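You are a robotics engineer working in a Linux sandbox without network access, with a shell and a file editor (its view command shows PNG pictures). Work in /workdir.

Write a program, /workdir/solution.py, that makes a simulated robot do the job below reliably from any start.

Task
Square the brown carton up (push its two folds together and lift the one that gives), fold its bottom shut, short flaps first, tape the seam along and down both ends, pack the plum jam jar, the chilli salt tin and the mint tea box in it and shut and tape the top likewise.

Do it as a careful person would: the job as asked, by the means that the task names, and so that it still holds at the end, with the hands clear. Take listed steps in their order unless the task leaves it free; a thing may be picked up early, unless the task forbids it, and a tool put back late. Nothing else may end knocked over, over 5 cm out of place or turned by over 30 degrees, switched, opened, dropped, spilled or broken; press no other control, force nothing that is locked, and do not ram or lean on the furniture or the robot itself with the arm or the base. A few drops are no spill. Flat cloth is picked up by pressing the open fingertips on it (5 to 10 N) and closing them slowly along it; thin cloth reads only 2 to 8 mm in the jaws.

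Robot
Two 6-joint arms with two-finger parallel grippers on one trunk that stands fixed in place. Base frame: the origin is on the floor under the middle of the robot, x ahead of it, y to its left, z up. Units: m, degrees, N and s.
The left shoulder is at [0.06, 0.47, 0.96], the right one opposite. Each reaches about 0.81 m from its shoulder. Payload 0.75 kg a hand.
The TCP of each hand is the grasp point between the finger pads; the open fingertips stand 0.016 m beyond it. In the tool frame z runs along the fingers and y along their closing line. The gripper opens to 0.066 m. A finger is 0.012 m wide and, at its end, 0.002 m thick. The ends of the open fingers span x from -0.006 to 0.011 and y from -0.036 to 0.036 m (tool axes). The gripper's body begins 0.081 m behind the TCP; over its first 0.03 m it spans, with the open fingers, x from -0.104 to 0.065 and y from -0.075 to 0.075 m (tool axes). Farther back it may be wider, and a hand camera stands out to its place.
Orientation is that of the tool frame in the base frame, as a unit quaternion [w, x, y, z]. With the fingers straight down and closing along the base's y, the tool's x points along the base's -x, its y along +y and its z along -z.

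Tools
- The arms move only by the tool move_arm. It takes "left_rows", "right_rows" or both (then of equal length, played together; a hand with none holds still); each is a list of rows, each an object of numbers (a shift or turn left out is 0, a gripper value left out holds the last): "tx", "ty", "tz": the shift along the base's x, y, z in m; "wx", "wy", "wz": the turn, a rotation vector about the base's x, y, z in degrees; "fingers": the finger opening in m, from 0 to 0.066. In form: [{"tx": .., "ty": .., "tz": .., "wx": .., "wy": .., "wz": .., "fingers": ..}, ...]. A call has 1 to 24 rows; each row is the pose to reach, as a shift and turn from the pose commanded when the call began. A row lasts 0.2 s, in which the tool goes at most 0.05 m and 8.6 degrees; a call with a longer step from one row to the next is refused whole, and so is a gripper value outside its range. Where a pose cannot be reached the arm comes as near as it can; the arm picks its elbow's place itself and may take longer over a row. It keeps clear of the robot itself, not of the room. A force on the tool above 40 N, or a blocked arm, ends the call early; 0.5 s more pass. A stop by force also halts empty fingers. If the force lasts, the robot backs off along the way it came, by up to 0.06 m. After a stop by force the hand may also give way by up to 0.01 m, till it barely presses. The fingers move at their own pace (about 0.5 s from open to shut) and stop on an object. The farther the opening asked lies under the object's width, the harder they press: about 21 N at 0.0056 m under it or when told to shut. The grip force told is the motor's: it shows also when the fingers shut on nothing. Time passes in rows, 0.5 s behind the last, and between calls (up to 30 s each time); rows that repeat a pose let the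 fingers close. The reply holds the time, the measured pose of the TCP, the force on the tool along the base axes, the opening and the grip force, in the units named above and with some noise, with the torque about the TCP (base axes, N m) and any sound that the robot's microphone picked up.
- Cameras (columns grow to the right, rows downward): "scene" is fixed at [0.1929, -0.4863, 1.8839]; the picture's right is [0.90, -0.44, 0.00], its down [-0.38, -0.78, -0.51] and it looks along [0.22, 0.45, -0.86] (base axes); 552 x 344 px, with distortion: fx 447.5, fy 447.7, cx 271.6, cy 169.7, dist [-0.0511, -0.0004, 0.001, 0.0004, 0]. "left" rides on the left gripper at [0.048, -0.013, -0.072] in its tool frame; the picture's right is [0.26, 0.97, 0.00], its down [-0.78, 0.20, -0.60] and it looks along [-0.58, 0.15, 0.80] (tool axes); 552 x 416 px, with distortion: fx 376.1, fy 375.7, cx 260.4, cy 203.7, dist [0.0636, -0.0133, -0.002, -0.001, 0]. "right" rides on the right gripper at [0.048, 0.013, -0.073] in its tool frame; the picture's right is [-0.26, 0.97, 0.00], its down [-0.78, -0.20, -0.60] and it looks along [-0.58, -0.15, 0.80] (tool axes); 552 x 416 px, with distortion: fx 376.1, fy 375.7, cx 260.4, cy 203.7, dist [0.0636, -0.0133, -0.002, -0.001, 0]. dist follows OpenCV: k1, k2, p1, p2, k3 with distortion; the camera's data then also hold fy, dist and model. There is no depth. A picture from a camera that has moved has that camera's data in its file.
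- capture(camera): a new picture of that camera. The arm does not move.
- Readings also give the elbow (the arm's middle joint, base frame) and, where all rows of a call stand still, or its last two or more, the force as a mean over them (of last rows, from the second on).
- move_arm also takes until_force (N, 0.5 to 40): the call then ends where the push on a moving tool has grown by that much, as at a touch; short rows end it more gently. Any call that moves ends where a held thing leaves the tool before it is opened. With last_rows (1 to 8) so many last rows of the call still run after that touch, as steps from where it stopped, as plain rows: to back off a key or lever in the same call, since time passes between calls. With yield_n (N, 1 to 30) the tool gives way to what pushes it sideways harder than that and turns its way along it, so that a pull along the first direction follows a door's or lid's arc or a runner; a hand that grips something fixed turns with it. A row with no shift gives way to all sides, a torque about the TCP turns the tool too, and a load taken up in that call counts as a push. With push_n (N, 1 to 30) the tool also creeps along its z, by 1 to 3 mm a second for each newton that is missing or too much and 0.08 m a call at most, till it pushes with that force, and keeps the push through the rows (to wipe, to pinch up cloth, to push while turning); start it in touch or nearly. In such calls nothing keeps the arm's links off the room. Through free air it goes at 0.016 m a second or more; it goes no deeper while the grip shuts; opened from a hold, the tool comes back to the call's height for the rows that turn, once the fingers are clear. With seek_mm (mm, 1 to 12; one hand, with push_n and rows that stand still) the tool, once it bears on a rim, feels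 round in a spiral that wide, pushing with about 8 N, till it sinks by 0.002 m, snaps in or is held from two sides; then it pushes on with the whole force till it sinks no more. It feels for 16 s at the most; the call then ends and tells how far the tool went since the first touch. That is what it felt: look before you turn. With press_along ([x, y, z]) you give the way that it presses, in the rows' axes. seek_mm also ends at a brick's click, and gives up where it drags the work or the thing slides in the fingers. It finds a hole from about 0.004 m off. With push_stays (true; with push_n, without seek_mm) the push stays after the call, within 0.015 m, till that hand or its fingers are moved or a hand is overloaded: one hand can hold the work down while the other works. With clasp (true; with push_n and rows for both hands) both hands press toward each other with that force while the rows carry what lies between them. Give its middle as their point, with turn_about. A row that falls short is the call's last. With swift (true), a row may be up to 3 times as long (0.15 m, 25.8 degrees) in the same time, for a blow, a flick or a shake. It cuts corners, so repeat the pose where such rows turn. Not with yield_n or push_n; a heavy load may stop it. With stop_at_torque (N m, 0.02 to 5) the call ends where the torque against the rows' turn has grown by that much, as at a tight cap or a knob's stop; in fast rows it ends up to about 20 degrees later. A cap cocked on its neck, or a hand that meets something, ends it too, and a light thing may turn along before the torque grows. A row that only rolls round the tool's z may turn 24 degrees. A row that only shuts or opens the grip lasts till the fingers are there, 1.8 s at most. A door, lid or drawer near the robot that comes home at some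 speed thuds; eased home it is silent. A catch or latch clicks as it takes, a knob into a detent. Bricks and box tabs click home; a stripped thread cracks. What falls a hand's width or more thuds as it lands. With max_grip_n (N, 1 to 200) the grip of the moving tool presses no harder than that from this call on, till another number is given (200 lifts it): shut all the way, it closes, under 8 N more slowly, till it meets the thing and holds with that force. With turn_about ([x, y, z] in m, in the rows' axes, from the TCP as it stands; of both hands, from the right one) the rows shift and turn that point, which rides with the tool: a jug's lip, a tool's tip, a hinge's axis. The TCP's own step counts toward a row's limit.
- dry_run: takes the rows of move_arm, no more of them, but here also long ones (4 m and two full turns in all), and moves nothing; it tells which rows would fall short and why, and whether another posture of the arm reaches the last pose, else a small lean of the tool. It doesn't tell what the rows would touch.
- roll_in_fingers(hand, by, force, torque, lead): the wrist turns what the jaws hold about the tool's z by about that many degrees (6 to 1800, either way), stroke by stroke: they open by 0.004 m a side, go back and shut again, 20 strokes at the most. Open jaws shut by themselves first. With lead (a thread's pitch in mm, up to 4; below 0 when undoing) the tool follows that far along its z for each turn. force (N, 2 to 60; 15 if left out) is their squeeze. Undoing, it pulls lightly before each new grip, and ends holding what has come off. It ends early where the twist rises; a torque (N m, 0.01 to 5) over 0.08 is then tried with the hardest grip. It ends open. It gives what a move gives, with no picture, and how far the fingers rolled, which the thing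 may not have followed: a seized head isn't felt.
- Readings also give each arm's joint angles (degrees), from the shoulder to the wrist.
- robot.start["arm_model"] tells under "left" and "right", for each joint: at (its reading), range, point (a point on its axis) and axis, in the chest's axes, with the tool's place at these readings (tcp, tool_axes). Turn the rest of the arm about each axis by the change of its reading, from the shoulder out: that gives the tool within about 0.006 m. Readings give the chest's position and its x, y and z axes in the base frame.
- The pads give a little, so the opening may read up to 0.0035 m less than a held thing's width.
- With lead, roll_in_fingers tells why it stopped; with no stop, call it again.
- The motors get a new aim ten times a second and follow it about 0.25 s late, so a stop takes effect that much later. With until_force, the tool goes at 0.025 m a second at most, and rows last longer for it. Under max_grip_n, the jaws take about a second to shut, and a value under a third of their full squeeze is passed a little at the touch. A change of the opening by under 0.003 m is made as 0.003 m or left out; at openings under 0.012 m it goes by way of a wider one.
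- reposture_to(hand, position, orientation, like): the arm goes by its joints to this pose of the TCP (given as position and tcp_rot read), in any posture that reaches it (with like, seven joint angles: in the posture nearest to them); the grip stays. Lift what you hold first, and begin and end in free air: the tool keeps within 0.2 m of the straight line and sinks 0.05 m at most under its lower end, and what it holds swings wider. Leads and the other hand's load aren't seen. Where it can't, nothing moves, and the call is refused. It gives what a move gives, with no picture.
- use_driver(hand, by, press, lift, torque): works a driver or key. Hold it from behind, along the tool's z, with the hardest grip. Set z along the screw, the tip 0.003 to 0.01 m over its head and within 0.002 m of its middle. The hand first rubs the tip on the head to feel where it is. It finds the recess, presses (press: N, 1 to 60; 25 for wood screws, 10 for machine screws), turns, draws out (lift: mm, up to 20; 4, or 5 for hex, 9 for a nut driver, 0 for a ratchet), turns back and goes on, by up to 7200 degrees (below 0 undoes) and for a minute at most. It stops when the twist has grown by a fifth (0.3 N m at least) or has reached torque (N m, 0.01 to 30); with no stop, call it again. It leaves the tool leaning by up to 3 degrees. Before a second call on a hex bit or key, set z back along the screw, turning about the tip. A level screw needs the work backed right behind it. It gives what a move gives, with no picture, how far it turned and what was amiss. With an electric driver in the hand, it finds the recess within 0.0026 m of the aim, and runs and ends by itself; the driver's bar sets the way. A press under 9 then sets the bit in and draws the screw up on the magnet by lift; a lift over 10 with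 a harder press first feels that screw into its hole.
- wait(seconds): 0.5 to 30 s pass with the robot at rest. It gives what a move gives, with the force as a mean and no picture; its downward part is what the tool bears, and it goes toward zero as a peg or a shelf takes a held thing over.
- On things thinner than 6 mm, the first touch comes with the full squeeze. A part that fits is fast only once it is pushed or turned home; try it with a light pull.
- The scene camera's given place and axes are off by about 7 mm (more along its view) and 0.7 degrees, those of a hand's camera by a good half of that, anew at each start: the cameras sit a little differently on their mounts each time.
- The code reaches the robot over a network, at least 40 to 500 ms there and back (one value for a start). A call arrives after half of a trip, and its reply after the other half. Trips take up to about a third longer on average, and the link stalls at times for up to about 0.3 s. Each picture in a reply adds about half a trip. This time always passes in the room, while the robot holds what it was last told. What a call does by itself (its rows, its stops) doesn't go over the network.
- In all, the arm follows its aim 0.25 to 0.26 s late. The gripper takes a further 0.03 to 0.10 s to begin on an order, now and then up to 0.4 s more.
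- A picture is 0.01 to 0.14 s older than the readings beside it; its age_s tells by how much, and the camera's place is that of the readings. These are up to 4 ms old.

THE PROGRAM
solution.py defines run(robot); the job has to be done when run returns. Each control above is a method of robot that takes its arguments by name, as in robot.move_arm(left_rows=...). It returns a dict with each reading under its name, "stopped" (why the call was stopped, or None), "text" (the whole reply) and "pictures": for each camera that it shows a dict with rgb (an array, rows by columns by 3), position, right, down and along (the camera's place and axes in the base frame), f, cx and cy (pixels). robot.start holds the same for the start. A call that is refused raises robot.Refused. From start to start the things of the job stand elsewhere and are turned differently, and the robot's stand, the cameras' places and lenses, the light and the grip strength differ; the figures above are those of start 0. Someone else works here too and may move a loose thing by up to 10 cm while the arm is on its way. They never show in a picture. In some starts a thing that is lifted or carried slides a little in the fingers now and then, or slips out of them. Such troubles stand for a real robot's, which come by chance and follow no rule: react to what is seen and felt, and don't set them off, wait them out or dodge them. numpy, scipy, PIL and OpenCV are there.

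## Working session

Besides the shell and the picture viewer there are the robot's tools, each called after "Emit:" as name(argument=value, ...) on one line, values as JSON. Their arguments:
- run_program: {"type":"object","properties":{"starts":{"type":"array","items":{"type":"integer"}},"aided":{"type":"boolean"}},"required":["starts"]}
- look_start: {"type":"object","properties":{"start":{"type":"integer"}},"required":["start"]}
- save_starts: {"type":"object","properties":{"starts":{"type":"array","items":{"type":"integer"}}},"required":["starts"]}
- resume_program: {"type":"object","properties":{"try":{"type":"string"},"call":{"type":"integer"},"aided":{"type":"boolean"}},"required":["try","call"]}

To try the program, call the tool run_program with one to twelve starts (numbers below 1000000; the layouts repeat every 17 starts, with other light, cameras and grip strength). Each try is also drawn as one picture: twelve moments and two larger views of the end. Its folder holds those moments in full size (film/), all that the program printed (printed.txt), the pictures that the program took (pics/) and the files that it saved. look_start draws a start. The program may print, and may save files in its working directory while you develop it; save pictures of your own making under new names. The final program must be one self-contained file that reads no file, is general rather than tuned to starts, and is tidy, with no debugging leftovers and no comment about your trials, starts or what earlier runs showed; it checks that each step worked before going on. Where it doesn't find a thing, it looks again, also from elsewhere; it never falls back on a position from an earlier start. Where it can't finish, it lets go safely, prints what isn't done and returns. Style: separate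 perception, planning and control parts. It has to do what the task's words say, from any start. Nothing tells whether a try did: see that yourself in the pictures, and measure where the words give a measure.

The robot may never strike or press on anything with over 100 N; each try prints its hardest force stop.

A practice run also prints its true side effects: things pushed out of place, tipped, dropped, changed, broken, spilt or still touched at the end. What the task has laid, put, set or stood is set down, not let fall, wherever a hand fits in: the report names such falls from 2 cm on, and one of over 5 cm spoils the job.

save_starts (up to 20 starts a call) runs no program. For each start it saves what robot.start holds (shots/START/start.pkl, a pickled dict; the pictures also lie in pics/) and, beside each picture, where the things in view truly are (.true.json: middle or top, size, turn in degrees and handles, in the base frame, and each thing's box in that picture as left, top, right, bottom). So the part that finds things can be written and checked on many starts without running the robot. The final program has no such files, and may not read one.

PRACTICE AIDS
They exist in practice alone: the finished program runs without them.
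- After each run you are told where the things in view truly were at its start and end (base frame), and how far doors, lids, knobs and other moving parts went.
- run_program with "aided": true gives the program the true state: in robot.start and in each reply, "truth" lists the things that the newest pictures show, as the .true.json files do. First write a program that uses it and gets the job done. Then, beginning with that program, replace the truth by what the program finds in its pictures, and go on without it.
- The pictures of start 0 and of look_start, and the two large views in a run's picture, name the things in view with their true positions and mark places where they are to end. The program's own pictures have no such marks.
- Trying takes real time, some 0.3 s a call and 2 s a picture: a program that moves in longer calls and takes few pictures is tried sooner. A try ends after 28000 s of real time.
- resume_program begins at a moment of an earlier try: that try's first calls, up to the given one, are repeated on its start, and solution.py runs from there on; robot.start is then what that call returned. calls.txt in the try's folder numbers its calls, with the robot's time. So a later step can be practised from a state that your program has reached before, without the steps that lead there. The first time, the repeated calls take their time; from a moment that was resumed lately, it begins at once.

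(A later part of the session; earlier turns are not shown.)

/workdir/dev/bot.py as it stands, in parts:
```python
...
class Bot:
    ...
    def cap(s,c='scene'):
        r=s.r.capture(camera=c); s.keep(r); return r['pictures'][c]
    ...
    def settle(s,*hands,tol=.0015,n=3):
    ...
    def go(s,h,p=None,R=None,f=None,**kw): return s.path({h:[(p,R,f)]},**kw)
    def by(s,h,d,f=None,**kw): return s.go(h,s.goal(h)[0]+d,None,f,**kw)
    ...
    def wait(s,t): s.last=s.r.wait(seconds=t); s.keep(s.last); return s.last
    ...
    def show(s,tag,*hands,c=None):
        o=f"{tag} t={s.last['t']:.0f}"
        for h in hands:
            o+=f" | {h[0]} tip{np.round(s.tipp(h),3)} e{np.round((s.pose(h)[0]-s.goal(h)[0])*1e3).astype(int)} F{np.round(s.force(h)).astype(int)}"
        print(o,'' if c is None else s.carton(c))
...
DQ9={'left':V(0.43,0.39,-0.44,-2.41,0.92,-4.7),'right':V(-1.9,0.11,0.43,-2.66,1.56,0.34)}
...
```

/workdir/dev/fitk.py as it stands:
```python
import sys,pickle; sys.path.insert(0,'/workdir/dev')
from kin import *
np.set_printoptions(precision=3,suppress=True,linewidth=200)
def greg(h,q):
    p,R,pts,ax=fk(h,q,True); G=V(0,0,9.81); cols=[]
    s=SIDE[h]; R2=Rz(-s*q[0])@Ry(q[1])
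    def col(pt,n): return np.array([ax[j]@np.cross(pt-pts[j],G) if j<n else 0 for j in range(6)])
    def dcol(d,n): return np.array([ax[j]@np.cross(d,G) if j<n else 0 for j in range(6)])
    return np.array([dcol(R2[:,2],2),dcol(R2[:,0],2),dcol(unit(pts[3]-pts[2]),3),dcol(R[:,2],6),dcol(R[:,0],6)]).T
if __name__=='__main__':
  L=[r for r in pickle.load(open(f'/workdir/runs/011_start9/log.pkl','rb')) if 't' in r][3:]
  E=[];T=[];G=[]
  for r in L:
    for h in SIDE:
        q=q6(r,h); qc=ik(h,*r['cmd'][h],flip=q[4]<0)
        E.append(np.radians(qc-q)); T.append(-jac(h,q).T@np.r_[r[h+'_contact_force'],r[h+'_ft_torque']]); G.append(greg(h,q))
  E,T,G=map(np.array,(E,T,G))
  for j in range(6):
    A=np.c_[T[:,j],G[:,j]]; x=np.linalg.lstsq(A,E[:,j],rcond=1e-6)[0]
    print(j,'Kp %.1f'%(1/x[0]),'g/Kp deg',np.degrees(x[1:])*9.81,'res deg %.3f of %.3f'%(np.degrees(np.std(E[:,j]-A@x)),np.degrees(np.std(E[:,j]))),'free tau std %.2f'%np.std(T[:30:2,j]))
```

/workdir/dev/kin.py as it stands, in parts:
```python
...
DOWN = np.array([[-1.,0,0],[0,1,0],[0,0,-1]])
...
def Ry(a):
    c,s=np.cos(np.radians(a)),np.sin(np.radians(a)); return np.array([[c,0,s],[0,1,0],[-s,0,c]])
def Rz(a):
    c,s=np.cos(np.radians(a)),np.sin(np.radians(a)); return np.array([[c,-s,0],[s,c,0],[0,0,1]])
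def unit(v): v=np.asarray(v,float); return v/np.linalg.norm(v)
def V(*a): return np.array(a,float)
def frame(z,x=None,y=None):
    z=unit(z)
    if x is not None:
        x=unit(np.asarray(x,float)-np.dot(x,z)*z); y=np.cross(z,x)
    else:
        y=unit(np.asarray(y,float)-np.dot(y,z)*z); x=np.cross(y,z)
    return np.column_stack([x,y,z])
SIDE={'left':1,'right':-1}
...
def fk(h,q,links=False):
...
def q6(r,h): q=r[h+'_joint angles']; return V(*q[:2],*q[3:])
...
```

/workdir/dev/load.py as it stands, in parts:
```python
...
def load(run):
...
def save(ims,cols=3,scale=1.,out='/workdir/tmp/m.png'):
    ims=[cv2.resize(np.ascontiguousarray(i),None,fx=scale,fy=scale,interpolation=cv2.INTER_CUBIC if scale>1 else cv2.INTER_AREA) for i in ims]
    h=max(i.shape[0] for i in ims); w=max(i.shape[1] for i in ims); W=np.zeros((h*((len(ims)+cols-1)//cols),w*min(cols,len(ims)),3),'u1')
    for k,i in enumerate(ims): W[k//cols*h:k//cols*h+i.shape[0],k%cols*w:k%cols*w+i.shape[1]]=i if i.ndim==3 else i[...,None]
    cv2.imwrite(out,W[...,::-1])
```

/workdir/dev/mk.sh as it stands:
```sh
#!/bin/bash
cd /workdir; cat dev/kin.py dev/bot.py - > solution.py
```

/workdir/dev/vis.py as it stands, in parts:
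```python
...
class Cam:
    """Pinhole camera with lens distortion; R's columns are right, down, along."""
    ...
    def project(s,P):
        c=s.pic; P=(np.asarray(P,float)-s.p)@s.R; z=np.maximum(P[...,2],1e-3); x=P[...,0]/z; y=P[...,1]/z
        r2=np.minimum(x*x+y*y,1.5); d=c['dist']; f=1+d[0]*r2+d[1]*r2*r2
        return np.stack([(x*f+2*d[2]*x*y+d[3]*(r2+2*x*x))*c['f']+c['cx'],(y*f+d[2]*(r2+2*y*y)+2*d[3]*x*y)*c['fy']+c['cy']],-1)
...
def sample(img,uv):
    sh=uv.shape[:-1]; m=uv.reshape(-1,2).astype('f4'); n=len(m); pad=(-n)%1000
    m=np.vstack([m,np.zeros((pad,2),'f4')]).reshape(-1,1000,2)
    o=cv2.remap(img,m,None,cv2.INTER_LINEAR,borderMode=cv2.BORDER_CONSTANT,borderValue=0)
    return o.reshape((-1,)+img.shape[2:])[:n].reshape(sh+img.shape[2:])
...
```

```bash
cd /workdir; cat solution.py | tail -80; cat runs/012_start9/printed.txt | tail -40
```

```text
        rows=out; N=len(next(iter(rows.values()))); i=0
        while i<N:
            j=min(N,i+24)
            for h in rows:
                while any(np.linalg.norm(logR(r[1]@s.cmd[h][1].T))>170 for r in rows[h][i:j]): j-=1
            a={}
            for h in rows:
                p0,R0=s.cmd[h]; a[h+'_rows']=[]
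                for p,R,f,*_ in rows[h][i:j]:
                    row=dict(zip(['tx','ty','tz','wx','wy','wz'],map(float,np.r_[p-p0,logR(R@R0.T)])))
                    if f is not None: row['fingers']=float(f)
                    a[h+'_rows'].append(row)
            s.last=s.r.move_arm(**a,**kw)
            for h in rows: r=rows[h][j-1]; s.cmd[h]=r[:2]; s.q[h]=r[3]; s.dir[h]=r[4]
            odd=[l[:170] for l in s.last['text'].split('\n') if not l.startswith(('left_','right_','chest','t:','left joints','right joints','stops so'))]
            if odd: print('   !',s.last['t'],odd)
            if s.last['stopped']:
                for h in rows: s.cmd[h]=(V(*s.last[h+'_position']),quat2R(s.last[h+'_tcp_rot'])); s.q[h]=s.qt(h)
            s.keep(s.last)
            if s.last['stopped']: break
            i=j
        return s.last
    def settle(s,*hands,tol=.0015,n=3):
        for _ in range(n):
            rows={}
            for h in hands:
                if np.linalg.norm(s.pose(h)[0]-s.goal(h)[0])<tol: continue
                e=s.q[h]-s.qt(h); big=np.abs(e)>.06; back=big&(e*s.dir[h]<0)
                s.dir[h]=np.where(big,np.sign(e),s.dir[h]); s.bias[h]=s.bias[h]+np.where(big,e,0)*.8
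                rows[h]=[(*s.aim(h,s.q[h],s.dir[h]),None,s.q[h],s.dir[h])]
            if not rows: break
            s.play(rows)
    def go(s,h,p=None,R=None,f=None,**kw): return s.path({h:[(p,R,f)]},**kw)
    def by(s,h,d,f=None,**kw): return s.go(h,s.goal(h)[0]+d,None,f,**kw)
    def go2(s,l,r,**kw): return s.path({'left':[l],'right':[r]},**kw)
    def wait(s,t): s.last=s.r.wait(seconds=t); s.keep(s.last); return s.last
    def place(s,h,p,R,flip=False,q=None):
        q=ik(h,p,R,flip) if q is None else q
        s.bias[h]=np.zeros(6); d=np.sign(q-s.q[h]); p,R=s.aim(h,q,d); x,y,z,w=Rot.from_matrix(R).as_quat()
        s.last=s.r.reposture_to(hand=h,position=[float(a) for a in p],orientation=[float(w),float(x),float(y),float(z)],like=[float(a) for a in np.insert(q,2,0)])
        s.cmd[h]=(p,R); s.q[h]=q; s.dir[h]=d; s.keep(s.last); return s.last
    def show(s,tag,*hands,c=None):
        o=f"{tag} t={s.last['t']:.0f}"
        for h in hands:
            o+=f" | {h[0]} tip{np.round(s.tipp(h),3)} e{np.round((s.pose(h)[0]-s.goal(h)[0])*1e3).astype(int)} F{np.round(s.force(h)).astype(int)}"
        print(o,'' if c is None else s.carton(c))
    def carton(s,flaps=False):
        T={t['name']:t for t in s.log[-1].get('truth') or []}
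        c=T.get('brown carton',{})
        w=[t['now'] if 'back' not in n else round(180-t['now'],1) for n,t in T.items() if n.endswith('wall')]
        o=f"C{c.get('centre')} yaw {c.get('yaw')} tilt {c.get('tilt')} wall {w[:1]}"
        if flaps: o+=' '+' '.join(''.join(w[0] for w in n.split()[2:4])+':%.0f'%t['now'] for n,t in sorted(T.items()) if 'flap' in n)
        return o
DQ9={'left':V(0.43,0.39,-0.44,-2.41,0.92,-4.7),'right':V(-1.9,0.11,0.43,-2.66,1.56,0.34)}
def guarded(f):
    def run(robot):
        S={}
        try: f(robot,S)
        except Exception:
            import traceback; print(traceback.format_exc()[-700:])
        if 'b' in S: S['b'].save()
    return run
@guarded
def run(robot,S):
    b=S['b']=Bot(robot,DQ9); L,R='left','right'
    X=.4145; yr=-.187; xe=X-.1195
    RL=Ry(-22)@frame([0,0,-1],x=[0,1,0]); RR=Rx(30)@DOWN
    b.place(L,V(.28,.12,.86),RL); b.place(R,V(X-.02,-.2,.87),RR)
    b.go2((tip(V(xe-.012,.07,.765),RL),RL,0),(tip(V(X-.02,yr-.01,.765),RR),RR,0)); b.show('pre',L,R); b.settle(L,R); b.show('settled',L,R)
    b.go2((tip(V(xe-.012,.07,.7455),RL),RL,0),(tip(V(X-.02,yr-.01,.739),RR),RR,0),speed=.006); b.show('low',L,R)
    b.by(L,V(.014,0,0),speed=.004); b.show('in',L,c=0)
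    b.by(L,V(0,0,-.003),F={L:V(0,0,-12)}); b.show('pin',L,c=1); b.cap(L)
    b.by(R,V(0,.012,0),speed=.004); b.show('under',R,c=0)
    y0=yr+.002
    def arc(a):
        Rr=Rx(30+min(a,25))@DOWN
        return (tip(V(X-.02,y0+.003+.15*(1-np.cos(np.radians(a))),.741+.15*np.sin(np.radians(a))),Rr),Rr,0)
    a=0
    for top in (10,20,30,45,0):
        b.path({R:[arc(k) for k in np.linspace(a,top,6)[1:]]},speed=.008); a=top; b.show('a%d'%a,R,c=1)
   ! 5.3 ["left hand out of reach, approached as far as the arm can: row 3 (row 3: the arm would meet the robot's body; short by 0.004 m and 0.0 degrees)"]
pre t=5 | l tip[0.285 0.073 0.769] e[2 3 4] F[-1  3  1] | r tip[ 0.393 -0.197  0.764] e[-2  0 -1] F[1 1 1] 
   ! 6.4 ["left hand out of reach, approached as far as the arm can: row 1 (row 1: the arm would meet the robot's body; short by 0.005 m and 1.0 degrees)"]
   ! 7.5 ["left hand out of reach, approached as far as the arm can: row 1 (row 1: the arm would meet the robot's body; short by 0.004 m and 0.0 degrees)"]
   ! 8.7 ["left hand out of reach, approached as far as the arm can: row 1 (row 1: the arm would meet the robot's body; short by 0.004 m and 0.0 degrees)"]
settled t=9 | l tip[0.285 0.072 0.768] e[2 2 3] F[-2  3  2] | r tip[ 0.394 -0.196  0.764] e[ 0  1 -1] F[-3 -1  1] 
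   ! 9.8 ["left hand out of reach, approached as far as the arm can: row 1 (row 1: the arm would meet the robot's body; short by 0.004 m and 0.0 degrees)"]
low t=10 | l tip[0.285 0.072 0.769] e[ 2  2 23] F[-1  2  1] | r tip[ 0.395 -0.197  0.76 ] e[ 1  0 21] F[-1 -1  1] 
in t=12 | l tip[0.296 0.071 0.768] e[-1  1 22] F[-1  3  1] C[0.415, 0.07, 0.742] yaw -90.0 tilt 0 wall [2.0]
pin t=13 | l tip[0.293 0.075 0.756] e[-3  5 13] F[ 0 -1  1] C[0.415, 0.07, 0.742] yaw -90.0 tilt 0 wall [2.0] bb:0 bt:0 fb:0 ft:0 lb:0 lt:0
under t=15 | r tip[ 0.396 -0.187  0.76 ] e[ 1 -2 21] F[-2 -1  2] CNone yaw None tilt None wall [2.0]
a10 t=17 | r tip[ 0.395 -0.179  0.789] e[ 1  0 22] F[ 2  1 -2] CNone yaw None tilt None wall [2.0] bb:0 bt:0 fb:0 ft:0 lb:0 lt:0
a20 t=19 | r tip[ 0.395 -0.173  0.814] e[ 1  0 22] F[ 2  1 -2] CNone yaw None tilt None wall [2.0] bb:0 bt:0 fb:0 ft:0 lb:0 lt:0
a30 t=21 | r tip[ 0.396 -0.163  0.838] e[ 1 -1 21] F[ 0  1 -3] CNone yaw None tilt None wall [2.0] bb:0 bt:0 fb:0 ft:0 lb:0 lt:0
a45 t=23 | r tip[ 0.396 -0.139  0.869] e[ 1 -1 22] F[ 0 -1 -3] CNone yaw None tilt None wall [2.0] bb:0 bt:0 fb:0 ft:0 lb:0 lt:0
a0 t=27 | r tip[ 0.396 -0.182  0.762] e[ 2  0 21] F[-2 -2  2] CNone yaw None tilt None wall [2.0] bb:0 bt:0 fb:0 ft:0 lb:0 lt:0
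```

```bash
cd /workdir; python3 - <<'E'
import json
T=json.load(open('shots/9/pics/'+sorted([f for f in __import__('os').listdir('shots/9/pics') if 'scene.true' in f])[0]))
for t in (T if isinstance(T,list) else T.get('things',T)): print(t)
E
ls shots/9/pics start0/pics; cat dev/vis.py dev/load.py dev/mont.py
```

```text
{'name': 'brown carton', 'centre': [0.415, 0.07, 0.742], 'size': [0.21, 0.096, 0.004], 'yaw': -90.0, 'tilt': 0, 'foot_top_z': [0.74, 0.743]}
{'name': 'plum jam jar', 'centre': [0.583, -0.303, 0.775], 'size': [0.052, 0.052, 0.062], 'yaw': 97.0, 'tilt': 0, 'foot_top_z': [0.744, 0.806], 'box': [350, 113, 365, 135]}
{'name': 'brown carton inside', 'top': [0.372, 0.07, 0.818], 'size': [0.198, 0.138], 'yaw': -90.0}
{'name': 'chilli salt tin', 'centre': [0.494, -0.313, 0.77], 'size': [0.051, 0.051, 0.052], 'yaw': 97.0, 'tilt': 0, 'foot_top_z': [0.744, 0.796], 'box': [351, 144, 368, 161]}
{'name': 'mint tea box', 'centre': [0.404, -0.324, 0.777], 'size': [0.052, 0.052, 0.066], 'yaw': 97.0, 'tilt': 0, 'foot_top_z': [0.744, 0.81], 'box': [351, 180, 375, 192]}
{'name': 'brown carton left bottom flap', 'centre': [0.332, 0.1, 0.748], 'handles': [[0.302, 0.076, 0.749]], 'moves': 'turns', 'axis': [0.0, -1.0, 0.03], 'pivot': [0.37, 0.1, 0.748], 'now': 0.0, 'shut_open': [90.0, 0.0], 'box': [194, 177, 245, 206]}
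{'name': 'brown carton front bottom flap', 'centre': [0.328, 0.07, 0.742], 'handles': [[0.298, 0.104, 0.742]], 'moves': 'turns', 'axis': [0.0, 1.0, 0.0], 'pivot': [0.366, 0.07, 0.742], 'now': 0.0, 'shut_open': [90.0, 0.0], 'box': [194, 183, 246, 207]}
{'name': 'brown carton left wall', 'centre': [0.415, 0.1, 0.748], 'moves': 'turns', 'axis': [-1.0, 0.0, 0.0], 'pivot': [0.415, 0.025, 0.749], 'now': 2.0, 'shut_open': [90.0, 0.0], 'box': [200, 147, 249, 181]}
{'name': 'pantry tray', 'centre': [0.494, -0.313, 0.746], 'size': [0.12, 0.28, 0.012], 'yaw': 97.0, 'tilt': 0, 'foot_top_z': [0.74, 0.752], 'box': [338, 111, 380, 201]}
{'name': 'brown carton right wall', 'centre': [0.414, -0.11, 0.744], 'moves': 'turns', 'axis': [-1.0, 0.0, 0.0], 'pivot': [0.414, -0.035, 0.743], 'now': 2.0, 'shut_open': [90.0, 0.0]}
{'name': 'brown carton left top flap', 'centre': [0.497, 0.1, 0.748], 'handles': [[0.527, 0.1, 0.748]], 'moves': 'turns', 'axis': [0.0, 1.0, -0.03], 'pivot': [0.459, 0.1, 0.748], 'now': 0.0, 'shut_open': [90.0, 0.0], 'box': [203, 125, 252, 152]}
{'name': 'brown carton front top flap', 'centre': [0.501, 0.07, 0.742], 'handles': [[0.531, 0.07, 0.742]], 'moves': 'turns', 'axis': [0.0, -1.0, 0.0], 'pivot': [0.463, 0.07, 0.742], 'now': 0.0, 'shut_open': [90.0, 0.0], 'box': [211, 124, 253, 151]}
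{'name': 'brown carton back wall', 'centre': [0.414, -0.08, 0.751], 'moves': 'turns', 'axis': [-1.0, 0.0, 0.0], 'pivot': [0.414, -0.185, 0.749], 'now': 178.0, 'shut_open': [90.0, 0.0], 'box': [245, 151, 318, 191]}
{'name': 'brown carton back bottom flap', 'centre': [0.328, -0.08, 0.751], 'handles': [[0.298, -0.114, 0.751]], 'moves': 'turns', 'axis': [0.0, -1.0, 0.0], 'pivot': [0.366, -0.08, 0.751], 'now': 0.0, 'shut_open': [90.0, 0.0], 'box': [243, 183, 312, 216]}
{'name': 'brown carton back top flap', 'centre': [0.501, -0.08, 0.751], 'handles': [[0.531, -0.08, 0.751]], 'moves': 'turns', 'axis': [0.0, 1.0, 0.0], 'pivot': [0.463, -0.08, 0.751], 'now': 0.0, 'shut_open': [90.0, 0.0], 'box': [251, 128, 319, 159]}
{'name': 'red tape gun', 'centre': [0.456, 0.35, 0.769], 'size': [0.307, 0.125, 0.058], 'yaw': 0.0, 'tilt': 0, 'foot_top_z': [0.74, 0.798], 'handles': [[0.362, 0.333, 0.769]], 'box': [123, 91, 174, 172]}
shots/9/pics:
000_left.json
000_left.png
000_left.true.json
000_right.json
000_right.png
000_right.true.json
000_scene.json
000_scene.png
000_scene.true.json

start0/pics:
000_left.json
000_left.png
000_right.json
000_right.png
000_scene.json
000_scene.png
import cv2
from scipy.optimize import least_squares
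class Cam:
    """Pinhole camera with lens distortion; R's columns are right, down, along."""
    def __init__(s,pic,p=None,R=None):
        s.pic=pic; s.p=np.asarray(pic['position'],float) if p is None else p
        if R is None:
            u,_,v=np.linalg.svd(np.column_stack([pic['right'],pic['down'],pic['along']])); R=u@v
        s.R=R
    def project(s,P):
        c=s.pic; P=(np.asarray(P,float)-s.p)@s.R; z=np.maximum(P[...,2],1e-3); x=P[...,0]/z; y=P[...,1]/z
        r2=np.minimum(x*x+y*y,1.5); d=c['dist']; f=1+d[0]*r2+d[1]*r2*r2
        return np.stack([(x*f+2*d[2]*x*y+d[3]*(r2+2*x*x))*c['f']+c['cx'],(y*f+d[2]*(r2+2*y*y)+2*d[3]*x*y)*c['fy']+c['cy']],-1)
    def rays(s,uv):
        c=s.pic; K=np.array([[c['f'],0,c['cx']],[0,c['fy'],c['cy']],[0,0,1.]])
        n=cv2.undistortPoints(np.asarray(uv,float).reshape(-1,1,2),K,np.asarray(c['dist'],float))[:,0]
        return np.c_[n,np.ones(len(n))]@s.R.T
    def on_plane(s,uv,z):
        d=s.rays(uv); return s.p+d*((z-s.p[2])/d[:,2])[:,None]
def sample(img,uv):
    sh=uv.shape[:-1]; m=uv.reshape(-1,2).astype('f4'); n=len(m); pad=(-n)%1000
    m=np.vstack([m,np.zeros((pad,2),'f4')]).reshape(-1,1000,2)
    o=cv2.remap(img,m,None,cv2.INTER_LINEAR,borderMode=cv2.BORDER_CONSTANT,borderValue=0)
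    return o.reshape((-1,)+img.shape[2:])[:n].reshape(sh+img.shape[2:])
def logimg(rgb): return np.log(rgb.astype('f4')+12)
import sys,pickle,glob,os
exec(open('/workdir/dev/kin.py').read()); exec(open('/workdir/dev/vis.py').read())
np.set_printoptions(precision=3,suppress=True,linewidth=200)
def load(run):
    run=glob.glob(f'/workdir/runs/{run}*')[0]
    L=pickle.load(open(f'{run}/log.pkl','rb')); files=sorted(glob.glob(f'{run}/pics/*.png')); files=[f for f in files if not os.path.basename(f).startswith('000')]
    views=[];k=0; last=L[0]
    n=sum(len(r['pics']) for r in L[1:]); files=files[len(files)-n:]
    for r in L[1:]:
        if 't' in r: last=r
        for c,p in r['pics'].items():
            assert c in files[k]; views.append(dict(p,cam=c,file=files[k],r=last,truth=r.get('truth'),rgb=cv2.imread(files[k])[...,::-1].copy())); k+=1
    return L,views
def save(ims,cols=3,scale=1.,out='/workdir/tmp/m.png'):
    ims=[cv2.resize(np.ascontiguousarray(i),None,fx=scale,fy=scale,interpolation=cv2.INTER_CUBIC if scale>1 else cv2.INTER_AREA) for i in ims]
    h=max(i.shape[0] for i in ims); w=max(i.shape[1] for i in ims); W=np.zeros((h*((len(ims)+cols-1)//cols),w*min(cols,len(ims)),3),'u1')
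    for k,i in enumerate(ims): W[k//cols*h:k//cols*h+i.shape[0],k%cols*w:k%cols*w+i.shape[1]]=i if i.ndim==3 else i[...,None]
    cv2.imwrite(out,W[...,::-1])
import sys
from PIL import Image, ImageDraw
def mont(files,out,cols=3,scale=1.0,rot=False):
    ims=[Image.open(f).convert('RGB') for f in files]
    w=int(max(i.width for i in ims)*scale); h=int(max(i.height for i in ims)*scale)
    rows=(len(ims)+cols-1)//cols
    W=Image.new('RGB',(w*min(cols,len(ims)),h*rows))
    for k,(i,f) in enumerate(zip(ims,files)):
        if rot and 'scene' not in f and 'film' not in f: i=i.rotate(180)
        i=i.resize((int(i.width*scale),int(i.height*scale)),Image.LANCZOS)
        ImageDraw.Draw(i).text((3,3),f.split('/')[-1][:-4],fill=(0,255,255))
        W.paste(i,((k%cols)*w,(k//cols)*h))
    W.save(out)
if __name__=='__main__':
    import argparse
    a=argparse.ArgumentParser(); a.add_argument('f',nargs='+'); a.add_argument('-o',default='/workdir/tmp/m.png'); a.add_argument('-c',type=int,default=3); a.add_argument('-s',type=float,default=1.0); a.add_argument('-r',action='store_true')
    a=a.parse_args(); mont(a.f,a.o,a.c,a.s,a.r)
```

Emit:
look_start(start=9)

```text
t: 0.0
left_position: [0.3348, 0.1133, 1.0003]
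left_tcp_rot: [-0.007, 0.002, 1.0, 0.009]
left_contact_force: [-0.4, -0.6, 0.0]
left_ft_torque: [0.0, 0.03, -0.02]
left_gripper_width: 0.0661
left_grip_force: 0.0
left_joint angles: [52.4, 19.3, 0.0, 75.2, 0.0, 86.8, 52.2]
left_elbow: [0.155, 0.3471, 1.2229]
right_position: [0.3893, -0.2638, 0.9943]
right_tcp_rot: [-0.009, -0.002, 1.0, -0.005]
right_contact_force: [-0.1, -0.5, 0.1]
right_ft_torque: [-0.03, -0.01, -0.03]
right_gripper_width: 0.0661
right_grip_force: 0.0
right_joint angles: [32.0, 7.4, 0.0, 93.3, 0.1, 80.4, 31.7]
right_elbow: [0.1431, -0.4181, 1.25]
chest position: [-0.0001, 0.0001, 0.9599]
chest axes: [[1.0, -0.0004, 0.0], [0.0004, 1.0, 0.0], [0.0, 0.0, 1.0]]
pictures: runs/013_start9/pics/000_scene.png, runs/013_start9/pics/000_right.png, runs/013_start9/pics/000_left.png
```

```bash
cd /workdir; python3 dev/mont.py runs/013_start9/pics/000_scene.png -s 2 -c 1
```

```text
(no output)
```

View /workdir/tmp/m.png

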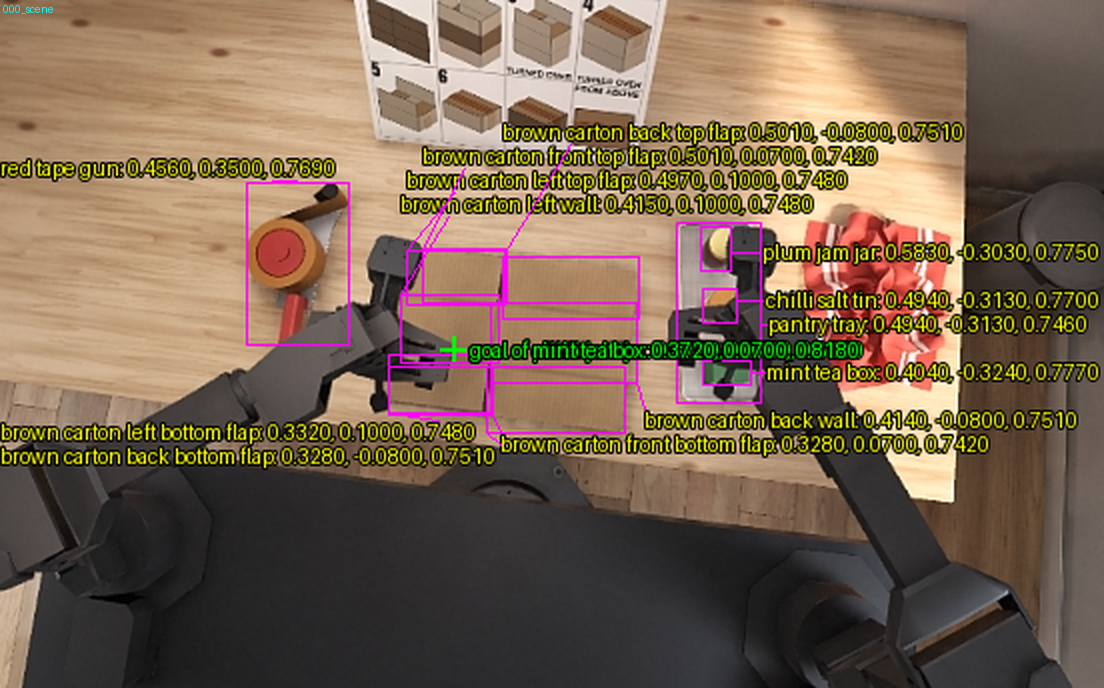

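```bash
cd /workdir; cat dev/ba.py | head -60; ls runs/011_start9/pics | head -50; sed -n 1,200p dev/cal2.py
```

```text
import sys,pickle,glob,cv2; sys.path.insert(0,'/workdir/dev')
from kin import *
from scipy.optimize import least_squares
np.set_printoptions(precision=1,suppress=True,linewidth=200)
run=sys.argv[1]
L=pickle.load(open(f'/workdir/runs/{run}/log.pkl','rb'))
files=sorted(glob.glob(f'/workdir/runs/{run}/pics/*.png'))[3:]
views=[];k=0
for r in L[1:]:
    if 't' in r: last=r
    for c,p in r['pics'].items():
        assert c in files[k]; views.append(dict(p,cam=c,file=files[k],r=last)); k+=1
def Km(v): return np.array([[v['f'],0,v['cx']],[0,v['fy'],v['cy']],[0,0,1]])
def Rc(v): return np.column_stack([v['right'],v['down'],v['along']])
def ortho(v,z=.74,res=.001,x0=.15,y0=-.45,nx=650,ny=1000):
    X,Y=np.meshgrid(x0+res*np.arange(nx),y0+res*np.arange(ny),indexing='ij'); P=(np.stack([X,Y,0*X+z],-1).reshape(-1,3)-v['position'])@Rc(v)
    ok=(P[:,2]>.05)&(np.hypot(P[:,0],P[:,1])<1.0*P[:,2]); x=P[:,0]/P[:,2]; y=P[:,1]/P[:,2]; r2=x*x+y*y; d=v['dist']; f=1+d[0]*r2+d[1]*r2*r2
    u=(x*f+2*d[2]*x*y+d[3]*(r2+2*x*x))*v['f']+v['cx']; w=(y*f+d[2]*(r2+2*y*y)+2*d[3]*x*y)*v['fy']+v['cy']; u[~ok]=-9
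    return cv2.remap(cv2.imread(v['file']),u.reshape(nx,ny).astype('f4'),w.reshape(nx,ny).astype('f4'),cv2.INTER_LINEAR)
if __name__=='__main__':
    ims=[]
    for v in [views[i] for i in (0,1,2,3,4,5,17,18,19)]:
        o=ortho(v,.75)
        cv2.rectangle(o,(450+175-360,415-150-123),(450+175,415-150+123),(0,255,0),1)
        ims.append(o[::-1,::-1][150:,250:850])
    cv2.imwrite('/workdir/tmp/m.png',cv2.resize(np.vstack([np.hstack(ims[i:i+3]) for i in (0,3,6)]),None,fx=.75,fy=.75,interpolation=cv2.INTER_AREA))
000_left.json
000_left.png
000_right.json
000_right.png
000_scene.json
000_scene.png
003_scene.json
003_scene.png
005_left.json
005_left.png
008_left.json
008_left.png
010_left.json
010_left.png
013_left.json
013_left.png
015_left.json
015_left.png
018_left.json
018_left.png
020_left.json
020_left.png
023_left.json
023_left.png
025_left.json
025_left.png
028_left.json
028_left.png
030_left.json
030_left.png
033_left.json
033_left.png
035_left.json
035_left.png
038_left.json
038_left.png
040_left.json
040_left.png
043_left.json
043_left.png
073_right.json
073_right.png
076_right.json
076_right.png
078_right.json
078_right.png
081_right.json
081_right.png
083_right.json
083_right.png
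exec(open('/workdir/dev/load.py').read())
sys.path.insert(0,'/workdir/dev')
from fitk import greg
np.set_printoptions(precision=2,suppress=True,linewidth=200)
views=pickle.load(open('/workdir/tmp/cal1.pkl','rb'))
for h in SIDE:
    vs=[v for v in views if v['cam']==h and len(v['obs'][0])>90]
    for v in vs:
        c=Cam(v); Rt=quat2R(v['r'][h+'_tcp_rot']); pt=V(*v['r'][h+'_position']); v['q']=q6(v['r'],h); v['m']=(Rt.T@(c.p-pt),Rt.T@c.R); v['t']=(pt,Rt); v['g']=greg(h,v['q']); v['fk']=fk(h,v['q'])
        v['e']=ik(h,*v['r']['cmd'][h])-v['q']
    def model(v,x):
        G=v['g']/9.81
        gq=G@V(0,0,0,1,0)*V(0,x[12],x[13],x[14],x[15],0)+V(0,x[16]*G[1,0]+x[17]*G[1,2],x[18]*G[2,2],0,0,0)
        dq=x[:6]+gq+x[19:25]*(v['q']-V(50,25,80,10,70,0))/100+x[25:31]*np.tanh((v['e']-V(0,-1,-.8,0,0,0))/.2)
        p,R=fk(h,v['q']+dq); p0,R0=v['fk']; p=p-p0+v['t'][0]; R=R@R0.T@v['t'][1]
        Rb=rv(x[34:37]); s0=V(.06,.47*SIDE[h],.96); p=s0+Rb@(p-s0)+x[31:34]*1e-3; R=Rb@R
        return Cam(v,p+R@(v['m'][0]+x[6:9]*1e-3),R@rv(x[9:12])@v['m'][1]),p
    sig=np.r_[[3]*6,[3]*3,[.5]*3,[1]*7,[1]*6,[.3]*6,[4]*3,[.5]*3]
    for name,idx in (('offs',range(6)),('offs+mount',range(12)),('+grav',range(19)),('+grav+scale',range(25)),('+grav+backlash',[*range(19),*range(25,31)]),('+grav+base',[*range(19),*range(31,37)]),('all',range(37))):
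        idx=list(idx)
        def full(y): x=np.zeros(37); x[idx]=y; return x
        def f(y):
            x=full(y); return np.r_[np.concatenate([((model(v,x)[0].project(v['obs'][0])-v['obs'][1])*v['obs'][2]).sum(1) for v in vs]),3*y/sig[idx]]
        y=least_squares(f,np.zeros(len(idx)),loss='soft_l1',f_scale=1).x; r=f(y)
        print(h,name,'med %.2f p90 %.2f'%(np.median(np.abs(r)),np.percentile(np.abs(r),90)),y if name in('offs+mount','+grav','all') else '')
```

```bash
cd /workdir; cat dev/cal1.py
```

```text
exec(open('/workdir/dev/load.py').read())
L,views=load('011')
def zt(v): return np.where(v<-.045,.7522,.7522-(v+.045)*.0349)
def edges(d=(.1235,.1195,.003)):
    a,b,g=d; S=[]
    def seg(u0,v0,u1,v1,kind,z=None):
        n=max(2,int(np.hypot(u1-u0,v1-v0)/.008)); t=(np.arange(n)+.5)/n; u=u0+(u1-u0)*t; v=v0+(v1-v0)*t
        for i in range(n): S.append((u[i],v[i],zt(v[i]) if z is None else z,u1-u0,v1-v0,kind))
    for s in (1,-1):
        seg(s*a,-.25,s*a,-.05,0); seg(s*.055,-.255+g,s*.12,-.255+g,0); seg(s*.055,.105-g,s*.115,.105-g,0)
        seg(s*.055,-.045-g,s*.115,-.045-g,2);seg(s*.055,-.045+g,s*.115,-.045+g,3)
        seg(s*.0485,-.25,s*.0485,-.05,1); seg(s*.0445,-.04,s*.0445,.1,1)
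    seg(-.04,-.045,.04,-.045,1)
    return np.array(S)
E=edges(); O=V(.4145,.07,0)
P=E[:,:3]+O; T=np.c_[E[:,3:5],np.zeros(len(E))]; T/=np.linalg.norm(T,axis=1)[:,None]; KIND=E[:,5]
def scores(v,cam,R):
    uv=cam.project(P); t=cam.project(P+T*.001)-uv; ppm=np.linalg.norm(t,axis=1); t/=ppm[:,None]
    ny=cam.project(P+np.cross([0,0,1],T)*.001)-uv
    n=np.c_[-t[:,1],t[:,0]]; n*=np.sign((n*ny).sum(1))[:,None]
    o=np.arange(-R-4,R+5); G=uv[:,None,None]+o[None,:,None,None]*n[:,None,None]+np.arange(-3,4)[None,None,:,None]*t[:,None,None]
    I=sample(v['log'],G).mean(2); ok=sample(v['ok'],G).min((1,2))>.99
    g=I[:,5:-3]-I[:,3:-5]; l=I.mean(2)
    S=np.linalg.norm(g,axis=2)
    S=np.where(KIND[:,None]==1,(l[:,:-8]+l[:,8:])/2-l[:,4:-4],S)
    S=np.where(KIND[:,None]==2,g.mean(2)*np.sign(np.cross([0,0,1],T)[:,1:2])*-1,S); S=np.where(KIND[:,None]==3,g.mean(2)*np.sign(np.cross([0,0,1],T)[:,1:2]),S)
    return uv,n,S,ok
for h in SIDE:
    st=np.array([v['rgb'] for v in views if v['cam']==h]).astype('f4').mean(3); m=(np.percentile(st,80,axis=0)>85).astype('u1')
    m=cv2.erode(m,np.ones((7,7)),borderValue=0)
    for v in views:
        if v['cam']==h: v['ok']=m.astype('f4')
views[0]['ok']=np.ones(views[0]['rgb'].shape[:2],'f4')
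ims=[]
for v in views:
    v['log']=cv2.GaussianBlur(logimg(v['rgb']),(0,0),.8); c0=Cam(v)
    mk=lambda x:Cam(v,c0.p+x[:3]*1e-3,rv(x[3:])@c0.R)
    x=np.zeros(6)
    # coarse: rotation about the camera only
    if v['cam']!='scene':
        lum=cv2.GaussianBlur(v['log'].mean(2),(0,0),1.5); D=np.maximum(cv2.GaussianBlur(lum,(0,0),6)-lum,0)*v['ok']; D=np.sqrt(cv2.GaussianBlur(D,(0,0),1.5))
        Q=P[KIND>0]; best=(-1,None)
        for wz in np.arange(-9,9.1,1.):
            for wy in np.arange(-9,9.1,.6):
                W=np.c_[np.arange(-10,10.1,.6),np.full(34,wy),np.full(34,wz)]
                Rm=Rot.from_rotvec(np.radians(W)).as_matrix(); sc=sample(D,c0.project(np.einsum('nj,kji->kni',Q-c0.p,Rm)+c0.p)).sum(1)
                if sc.max()>best[0]: best=(sc.max(),W[sc.argmax()])
        x[3:]=best[1]
    for R in (10,8,5,4,3,3):
        uv,n,S,ok=scores(v,mk(x),R); k=S.argmax(1); ok&=(k>0)&(k<2*R)&(S.max(1)>.02); k=np.clip(k,1,2*R-1); i=np.arange(len(k))
        a,b_,c=S[i,k-1],S[i,k],S[i,k+1]; off=k-R+.5*(a-c)/np.minimum(a-2*b_+c,-1e-6); tg=uv+n*off[:,None]
        f=lambda x:np.r_[((mk(x).project(P)-tg)*n).sum(1)[ok],x[:3]/15]
        x=least_squares(f,x,loss='cauchy',f_scale=max(.6,R/5)).x
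    v['x']=x; v['obs']=(P[ok],tg[ok],n[ok],KIND[ok]); v['true']=mk(x); res=f(x)
    o=''
    if v['cam']!='scene':
        Rt=quat2R(v['r'][v['cam']+'_tcp_rot']); pt=V(*v['r'][v['cam']+'_position']); tcp=mk(x).p+rv(x[3:])@(pt-c0.p)
        o=f"toolrot {np.round(Rt.T@x[3:],1)} tcp err {np.round((tcp-pt)*1e3,1)} in tool {np.round(Rt.T@(tcp-pt)*1e3,1)} q {q6(v['r'],v['cam']).round()}"
    print(v['cam'][0],ok.sum(),'%.2f'%np.median(np.abs(res)),o or x)
pickle.dump([{k:v[k] for k in v if k not in('log','ok','rgb','true')} for v in views],open('/workdir/tmp/cal1.pkl','wb'))
```

```bash
cd /workdir; dev/mk.sh <<'EOF'
def look(b,h,target,z,dist,x=None):
    """pose whose camera looks along z at target"""
    a=V(-.58,.15*SIDE[h],.8); c=V(.048,-.013*SIDE[h],-.072)
    R=frame(z,x=V(-1,0,0) if x is None else x); 
    return np.asarray(target)-dist*(R@unit(a+V(-.25,0,0)))-R@c,R
@guarded
def run(robot,S):
    b=S['b']=Bot(robot,DQ9); L,R='left','right'
    G=V(.456,.35,.77)
    b.go(L,V(.33,.33,.95),DOWN)
    for p,Rr in ((V(.33,.33,.90),DOWN),(V(.42,.34,.88),Ry(25)@DOWN),(V(.54,.34,.87),Ry(25)@DOWN),(V(.5,.22,.86),Rz(80)@DOWN),(V(.42,.22,.86),Rz(80)@DOWN)):
        b.go(L,p,Rr); b.cap(L)
    b.go(L,V(.385,.333,.88),DOWN,.06); b.go(L,V(.385,.333,.82),DOWN,.06); b.settle(L); b.cap(L)
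    b.go(L,V(.385,.333,.766),DOWN,.06,speed=.015); b.settle(L); b.cap(L); b.show('at',L)
    b.go(L,None,None,0.); print(b.last['left_gripper_width'],b.last['left_grip_force']); b.wait(1); b.show('grip',L)
    b.by(L,V(0,0,.03),speed=.005); b.show('up',L); print(b.truth['red tape gun']); b.cap(L)
    b.by(L,V(0,0,.12),speed=.015); b.wait(1);b.show('up',L); print(b.truth['red tape gun'],b.last['left_ft_torque'],b.last['left_gripper_width']); b.cap(L); b.cap()
EOF
```

```text
(no output)
```

Emit:
run_program(starts=[9], aided=true)

```text
start 9: the program ran to its end; ended at 38 s after 26 calls; force stops 0; side effects: tape gun is still touched; picture: runs/014_start9/film.png
truly, at the start (base frame, m): brown carton middle [0.415, 0.07, 0.742], turned -90.0 degrees; plum jam jar middle [0.583, -0.303, 0.775], turned 97.0 degrees; brown carton inside top [0.372, 0.07, 0.818], turned -90.0 degrees; chilli salt tin middle [0.494, -0.313, 0.77], turned 97.0 degrees; mint tea box middle [0.404, -0.324, 0.777], turned 97.0 degrees; brown carton left bottom flap middle [0.332, 0.1, 0.748], turned to 0.0 degrees (shut 90.0, open 0.0); brown carton front bottom flap middle [0.328, 0.07, 0.742], turned to 0.0 degrees (shut 90.0, open 0.0); brown carton left wall middle [0.415, 0.1, 0.748], turned to 2.0 degrees (shut 90.0, open 0.0); pantry tray middle [0.494, -0.313, 0.746], turned 97.0 degrees; brown carton right wall middle [0.414, -0.11, 0.744], turned to 2.0 degrees (shut 90.0, open 0.0); brown carton left top flap middle [0.497, 0.1, 0.748], turned to 0.0 degrees (shut 90.0, open 0.0); brown carton front top flap middle [0.501, 0.07, 0.742], turned to 0.0 degrees (shut 90.0, open 0.0); brown carton back wall middle [0.414, -0.08, 0.751], turned to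 178.0 degrees (shut 90.0, open 0.0); brown carton back bottom flap middle [0.328, -0.08, 0.751], turned to 0.0 degrees (shut 90.0, open 0.0); brown carton back top flap middle [0.501, -0.08, 0.751], turned to 0.0 degrees (shut 90.0, open 0.0); red tape gun middle [0.456, 0.35, 0.769], turned 0.0 degrees
truly, at the end (base frame, m): brown carton middle [0.415, 0.07, 0.742], turned -90.0 degrees; plum jam jar middle [0.583, -0.303, 0.775], turned 97.0 degrees; brown carton inside top [0.372, 0.07, 0.818], turned -90.0 degrees; chilli salt tin middle [0.494, -0.313, 0.77], turned 97.0 degrees; mint tea box middle [0.404, -0.324, 0.777], turned 97.0 degrees; red tape gun middle [0.446, 0.351, 0.862], turned 0.0 degrees; pantry tray middle [0.494, -0.313, 0.746], turned 97.0 degrees; brown carton left wall middle [0.415, 0.1, 0.748], turned to 2.0 degrees (shut 90.0, open 0.0); brown carton left bottom flap middle [0.332, 0.1, 0.748], turned to 0.0 degrees (shut 90.0, open 0.0); brown carton right wall middle [0.414, -0.11, 0.744], turned to 2.0 degrees (shut 90.0, open 0.0); brown carton left top flap middle [0.497, 0.1, 0.748], turned to 0.0 degrees (shut 90.0, open 0.0); brown carton back wall middle [0.414, -0.08, 0.751], turned to 178.0 degrees (shut 90.0, open 0.0); brown carton right top flap middle [0.497, -0.11, 0.744], turned to -0.0 degrees (shut 90.0, open 0.0); brown carton back bottom flap middle [0.328, -0.08, 0.751], turned to 0.0 degrees (shut 90.0, open 0.0); brown carton front bottom flap middle [0.328, 0.07, 0.742], turned to 0.0 degrees (shut 90.0, open 0.0); brown carton back top flap middle [0.501, -0.08, 0.751], turned to 0.0 degrees (shut 90.0, open 0.0)
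truly, parts that move: brown carton left bottom flap turns from 90 (shut) to 0 (open) degrees: 0 at the start, 0 to 0 on the way, 0 at the end; brown carton front bottom flap turns from 90 (shut) to 0 (open) degrees: 0 at the start, 0 to 0 on the way, 0 at the end; brown carton left wall turns from 90 (shut) to 0 (open) degrees: 2 at the start, 2 to 2 on the way, 2 at the end; brown carton right wall turns from 90 (shut) to 0 (open) degrees: 2 at the start, 2 to 2 on the way, 2 at the end; brown carton left top flap turns from 90 (shut) to 0 (open) degrees: 0 at the start, 0 to 0 on the way, 0 at the end; brown carton front top flap turns from 90 (shut) to 0 (open) degrees: 0 at the start, 0 to 0 on the way, 0 at the end; brown carton back wall turns from 90 (shut) to 0 (open) degrees: 178 at the start, 178 to 178 on the way, 178 at the end; brown carton back bottom flap turns from 90 (shut) to 0 (open) degrees: 0 at the start, 0 to 0 on the way, 0 at the end
at t=25 | l tip[0.385 0.334 0.75 ] e[0 1 0] F[-1 -1  0] 
0.0218 20.8
grip t=29 | l tip[0.383 0.335 0.749] e[-2  2 -1] F[ 0 -1  3] 
up t=31 | l tip[0.384 0.335 0.778] e[-1  2 -2] F[ 0  0 -6] 
{'name': 'red tape gun', 'centre': [0.457, 0.349, 0.788], 'size': [0.307, 0.125, 0.058], 'yaw': -1.0, 'tilt': 7, 'foot_top_z': [0.739, 0.836], 'handles': [[0.364, 0.333, 0.799]]}
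up t=36 | l tip[0.384 0.337 0.897] e[-1  4 -3] F[-1  0 -5] 
{'name': 'red tape gun', 'centre': [0.446, 0.351, 0.862], 'size': [0.307, 0.125, 0.058], 'yaw': 0.0, 'tilt': 43, 'foot_top_z': [0.735, 0.988], 'handles': [[0.377, 0.334, 0.925]]} [-0.08, 0.19, 0.05] 0.0218
```

```bash
cd /workdir; python3 dev/mont.py -r $(ls runs/014_start9/pics/*left.png | tail -n +2) -c 3 -s 0.95
```

```text
(no output)
```

View /workdir/tmp/m.png

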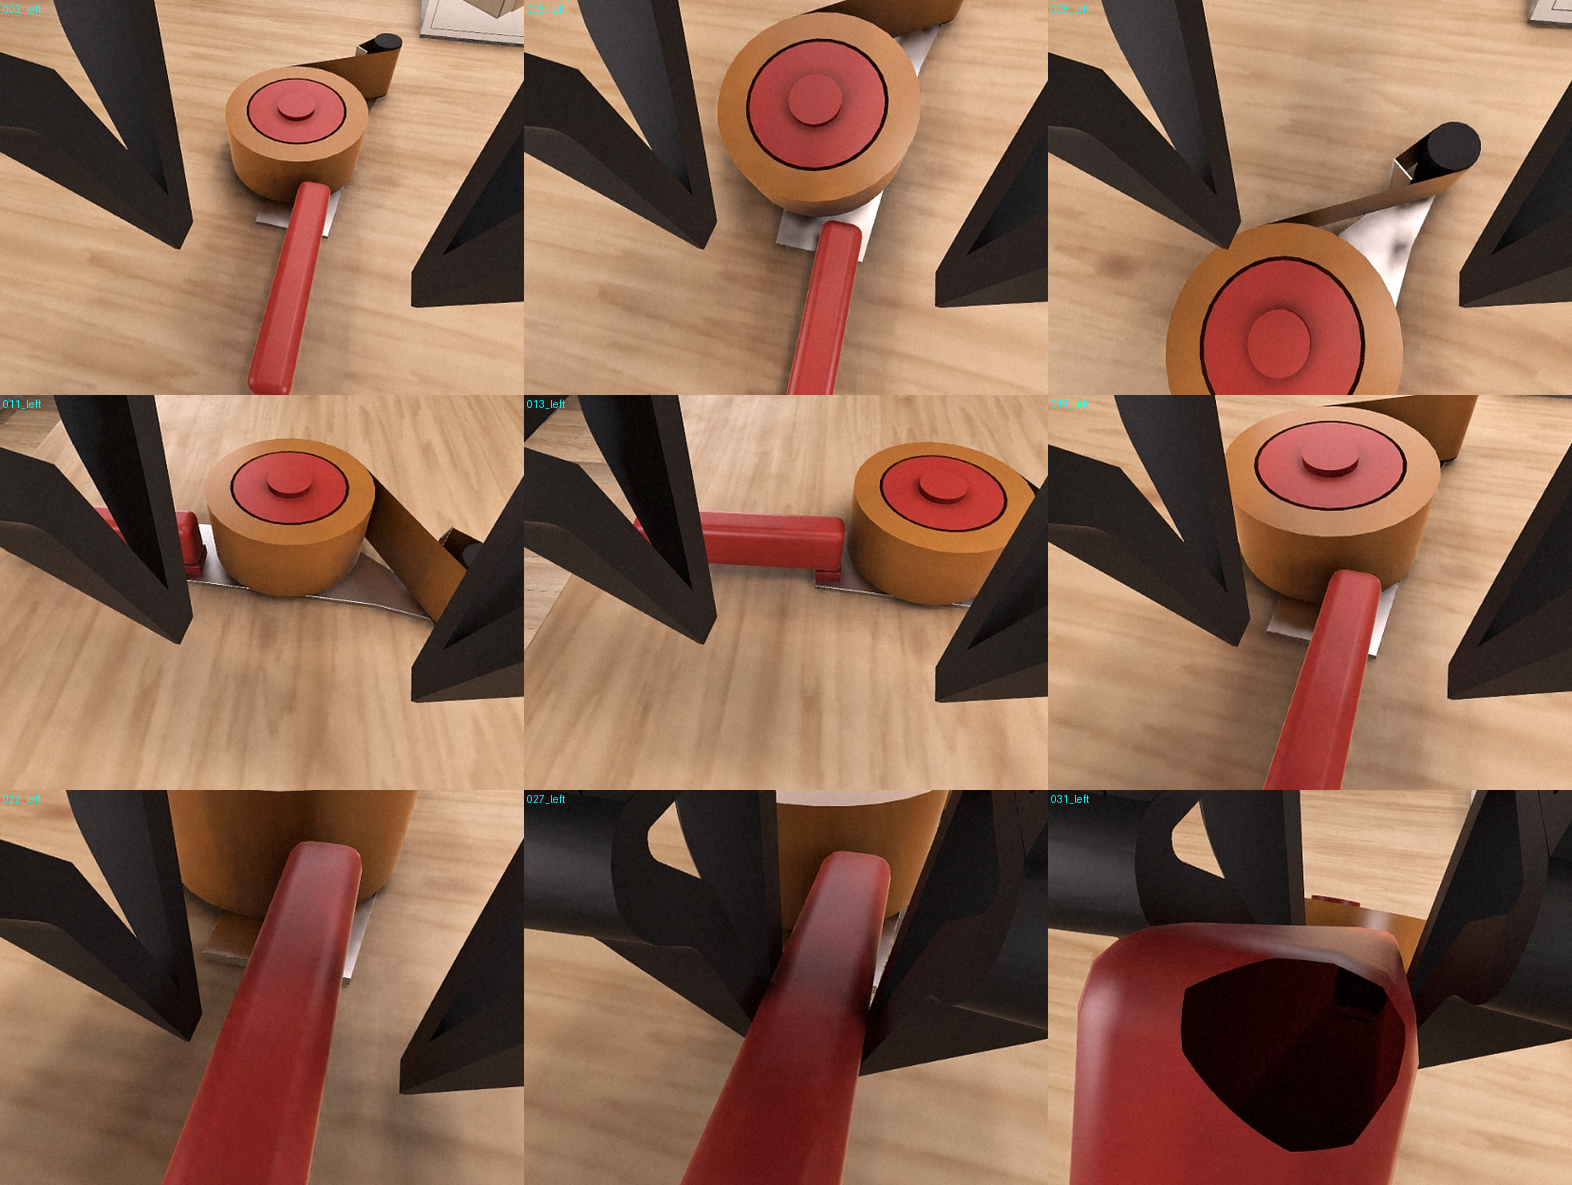

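```bash
cd /workdir; cat >> dev/load.py <<'EOF'
DQ9={'left':V(0.43,0.39,-0.44,-2.41,0.92,-4.7),'right':V(-1.9,0.11,0.43,-2.66,1.56,0.34)}
def truecam(v,dq=DQ9):
    h=v['cam']; c=Cam(v)
    if h=='scene': return c
    q=q6(v['r'],h); p,R=fk(h,q+dq[h]); p0,R0=fk(h,q); pt=V(*v['r'][h+'_position']); D=R@R0.T
    return Cam(v,p-p0+pt+D@(c.p-pt),D@c.R)
def ortho(v,cam,z,x0,x1,y0,y1,res=.0005,grid=.02):
    X,Y=np.meshgrid(np.arange(x1,x0,-res),np.arange(y1,y0,-res),indexing='ij')
    o=sample(v['rgb'],cam.project(np.stack([X,Y,0*X+z],-1))).copy()
    for x in np.arange(np.ceil(x0/grid)*grid,x1,grid):
        r=int(round((x1-x)/res)); o[r,::4]=(0,255,255); cv2.putText(o,'%.2f'%x,(0,r),0,.35,(0,0,255))
    for y in np.arange(np.ceil(y0/grid)*grid,y1,grid):
        r=min(int(round((y1-y)/res)),o.shape[1]-1); o[::4,r]=(0,255,255); cv2.putText(o,'%.2f'%y,(r,10),0,.35,(0,0,255))
    return o
EOF
python3 - <<'E'
exec(open('/workdir/dev/load.py').read())
L,vs=load('014')
ims=[ortho(vs[i],truecam(vs[i]),z,.295,.635,.265,.435,.0004) for i,z in ((0,.786),(1,.793),(2,.793),(2,.742))]
save(ims,4)
E
```

```text
(no output)
```

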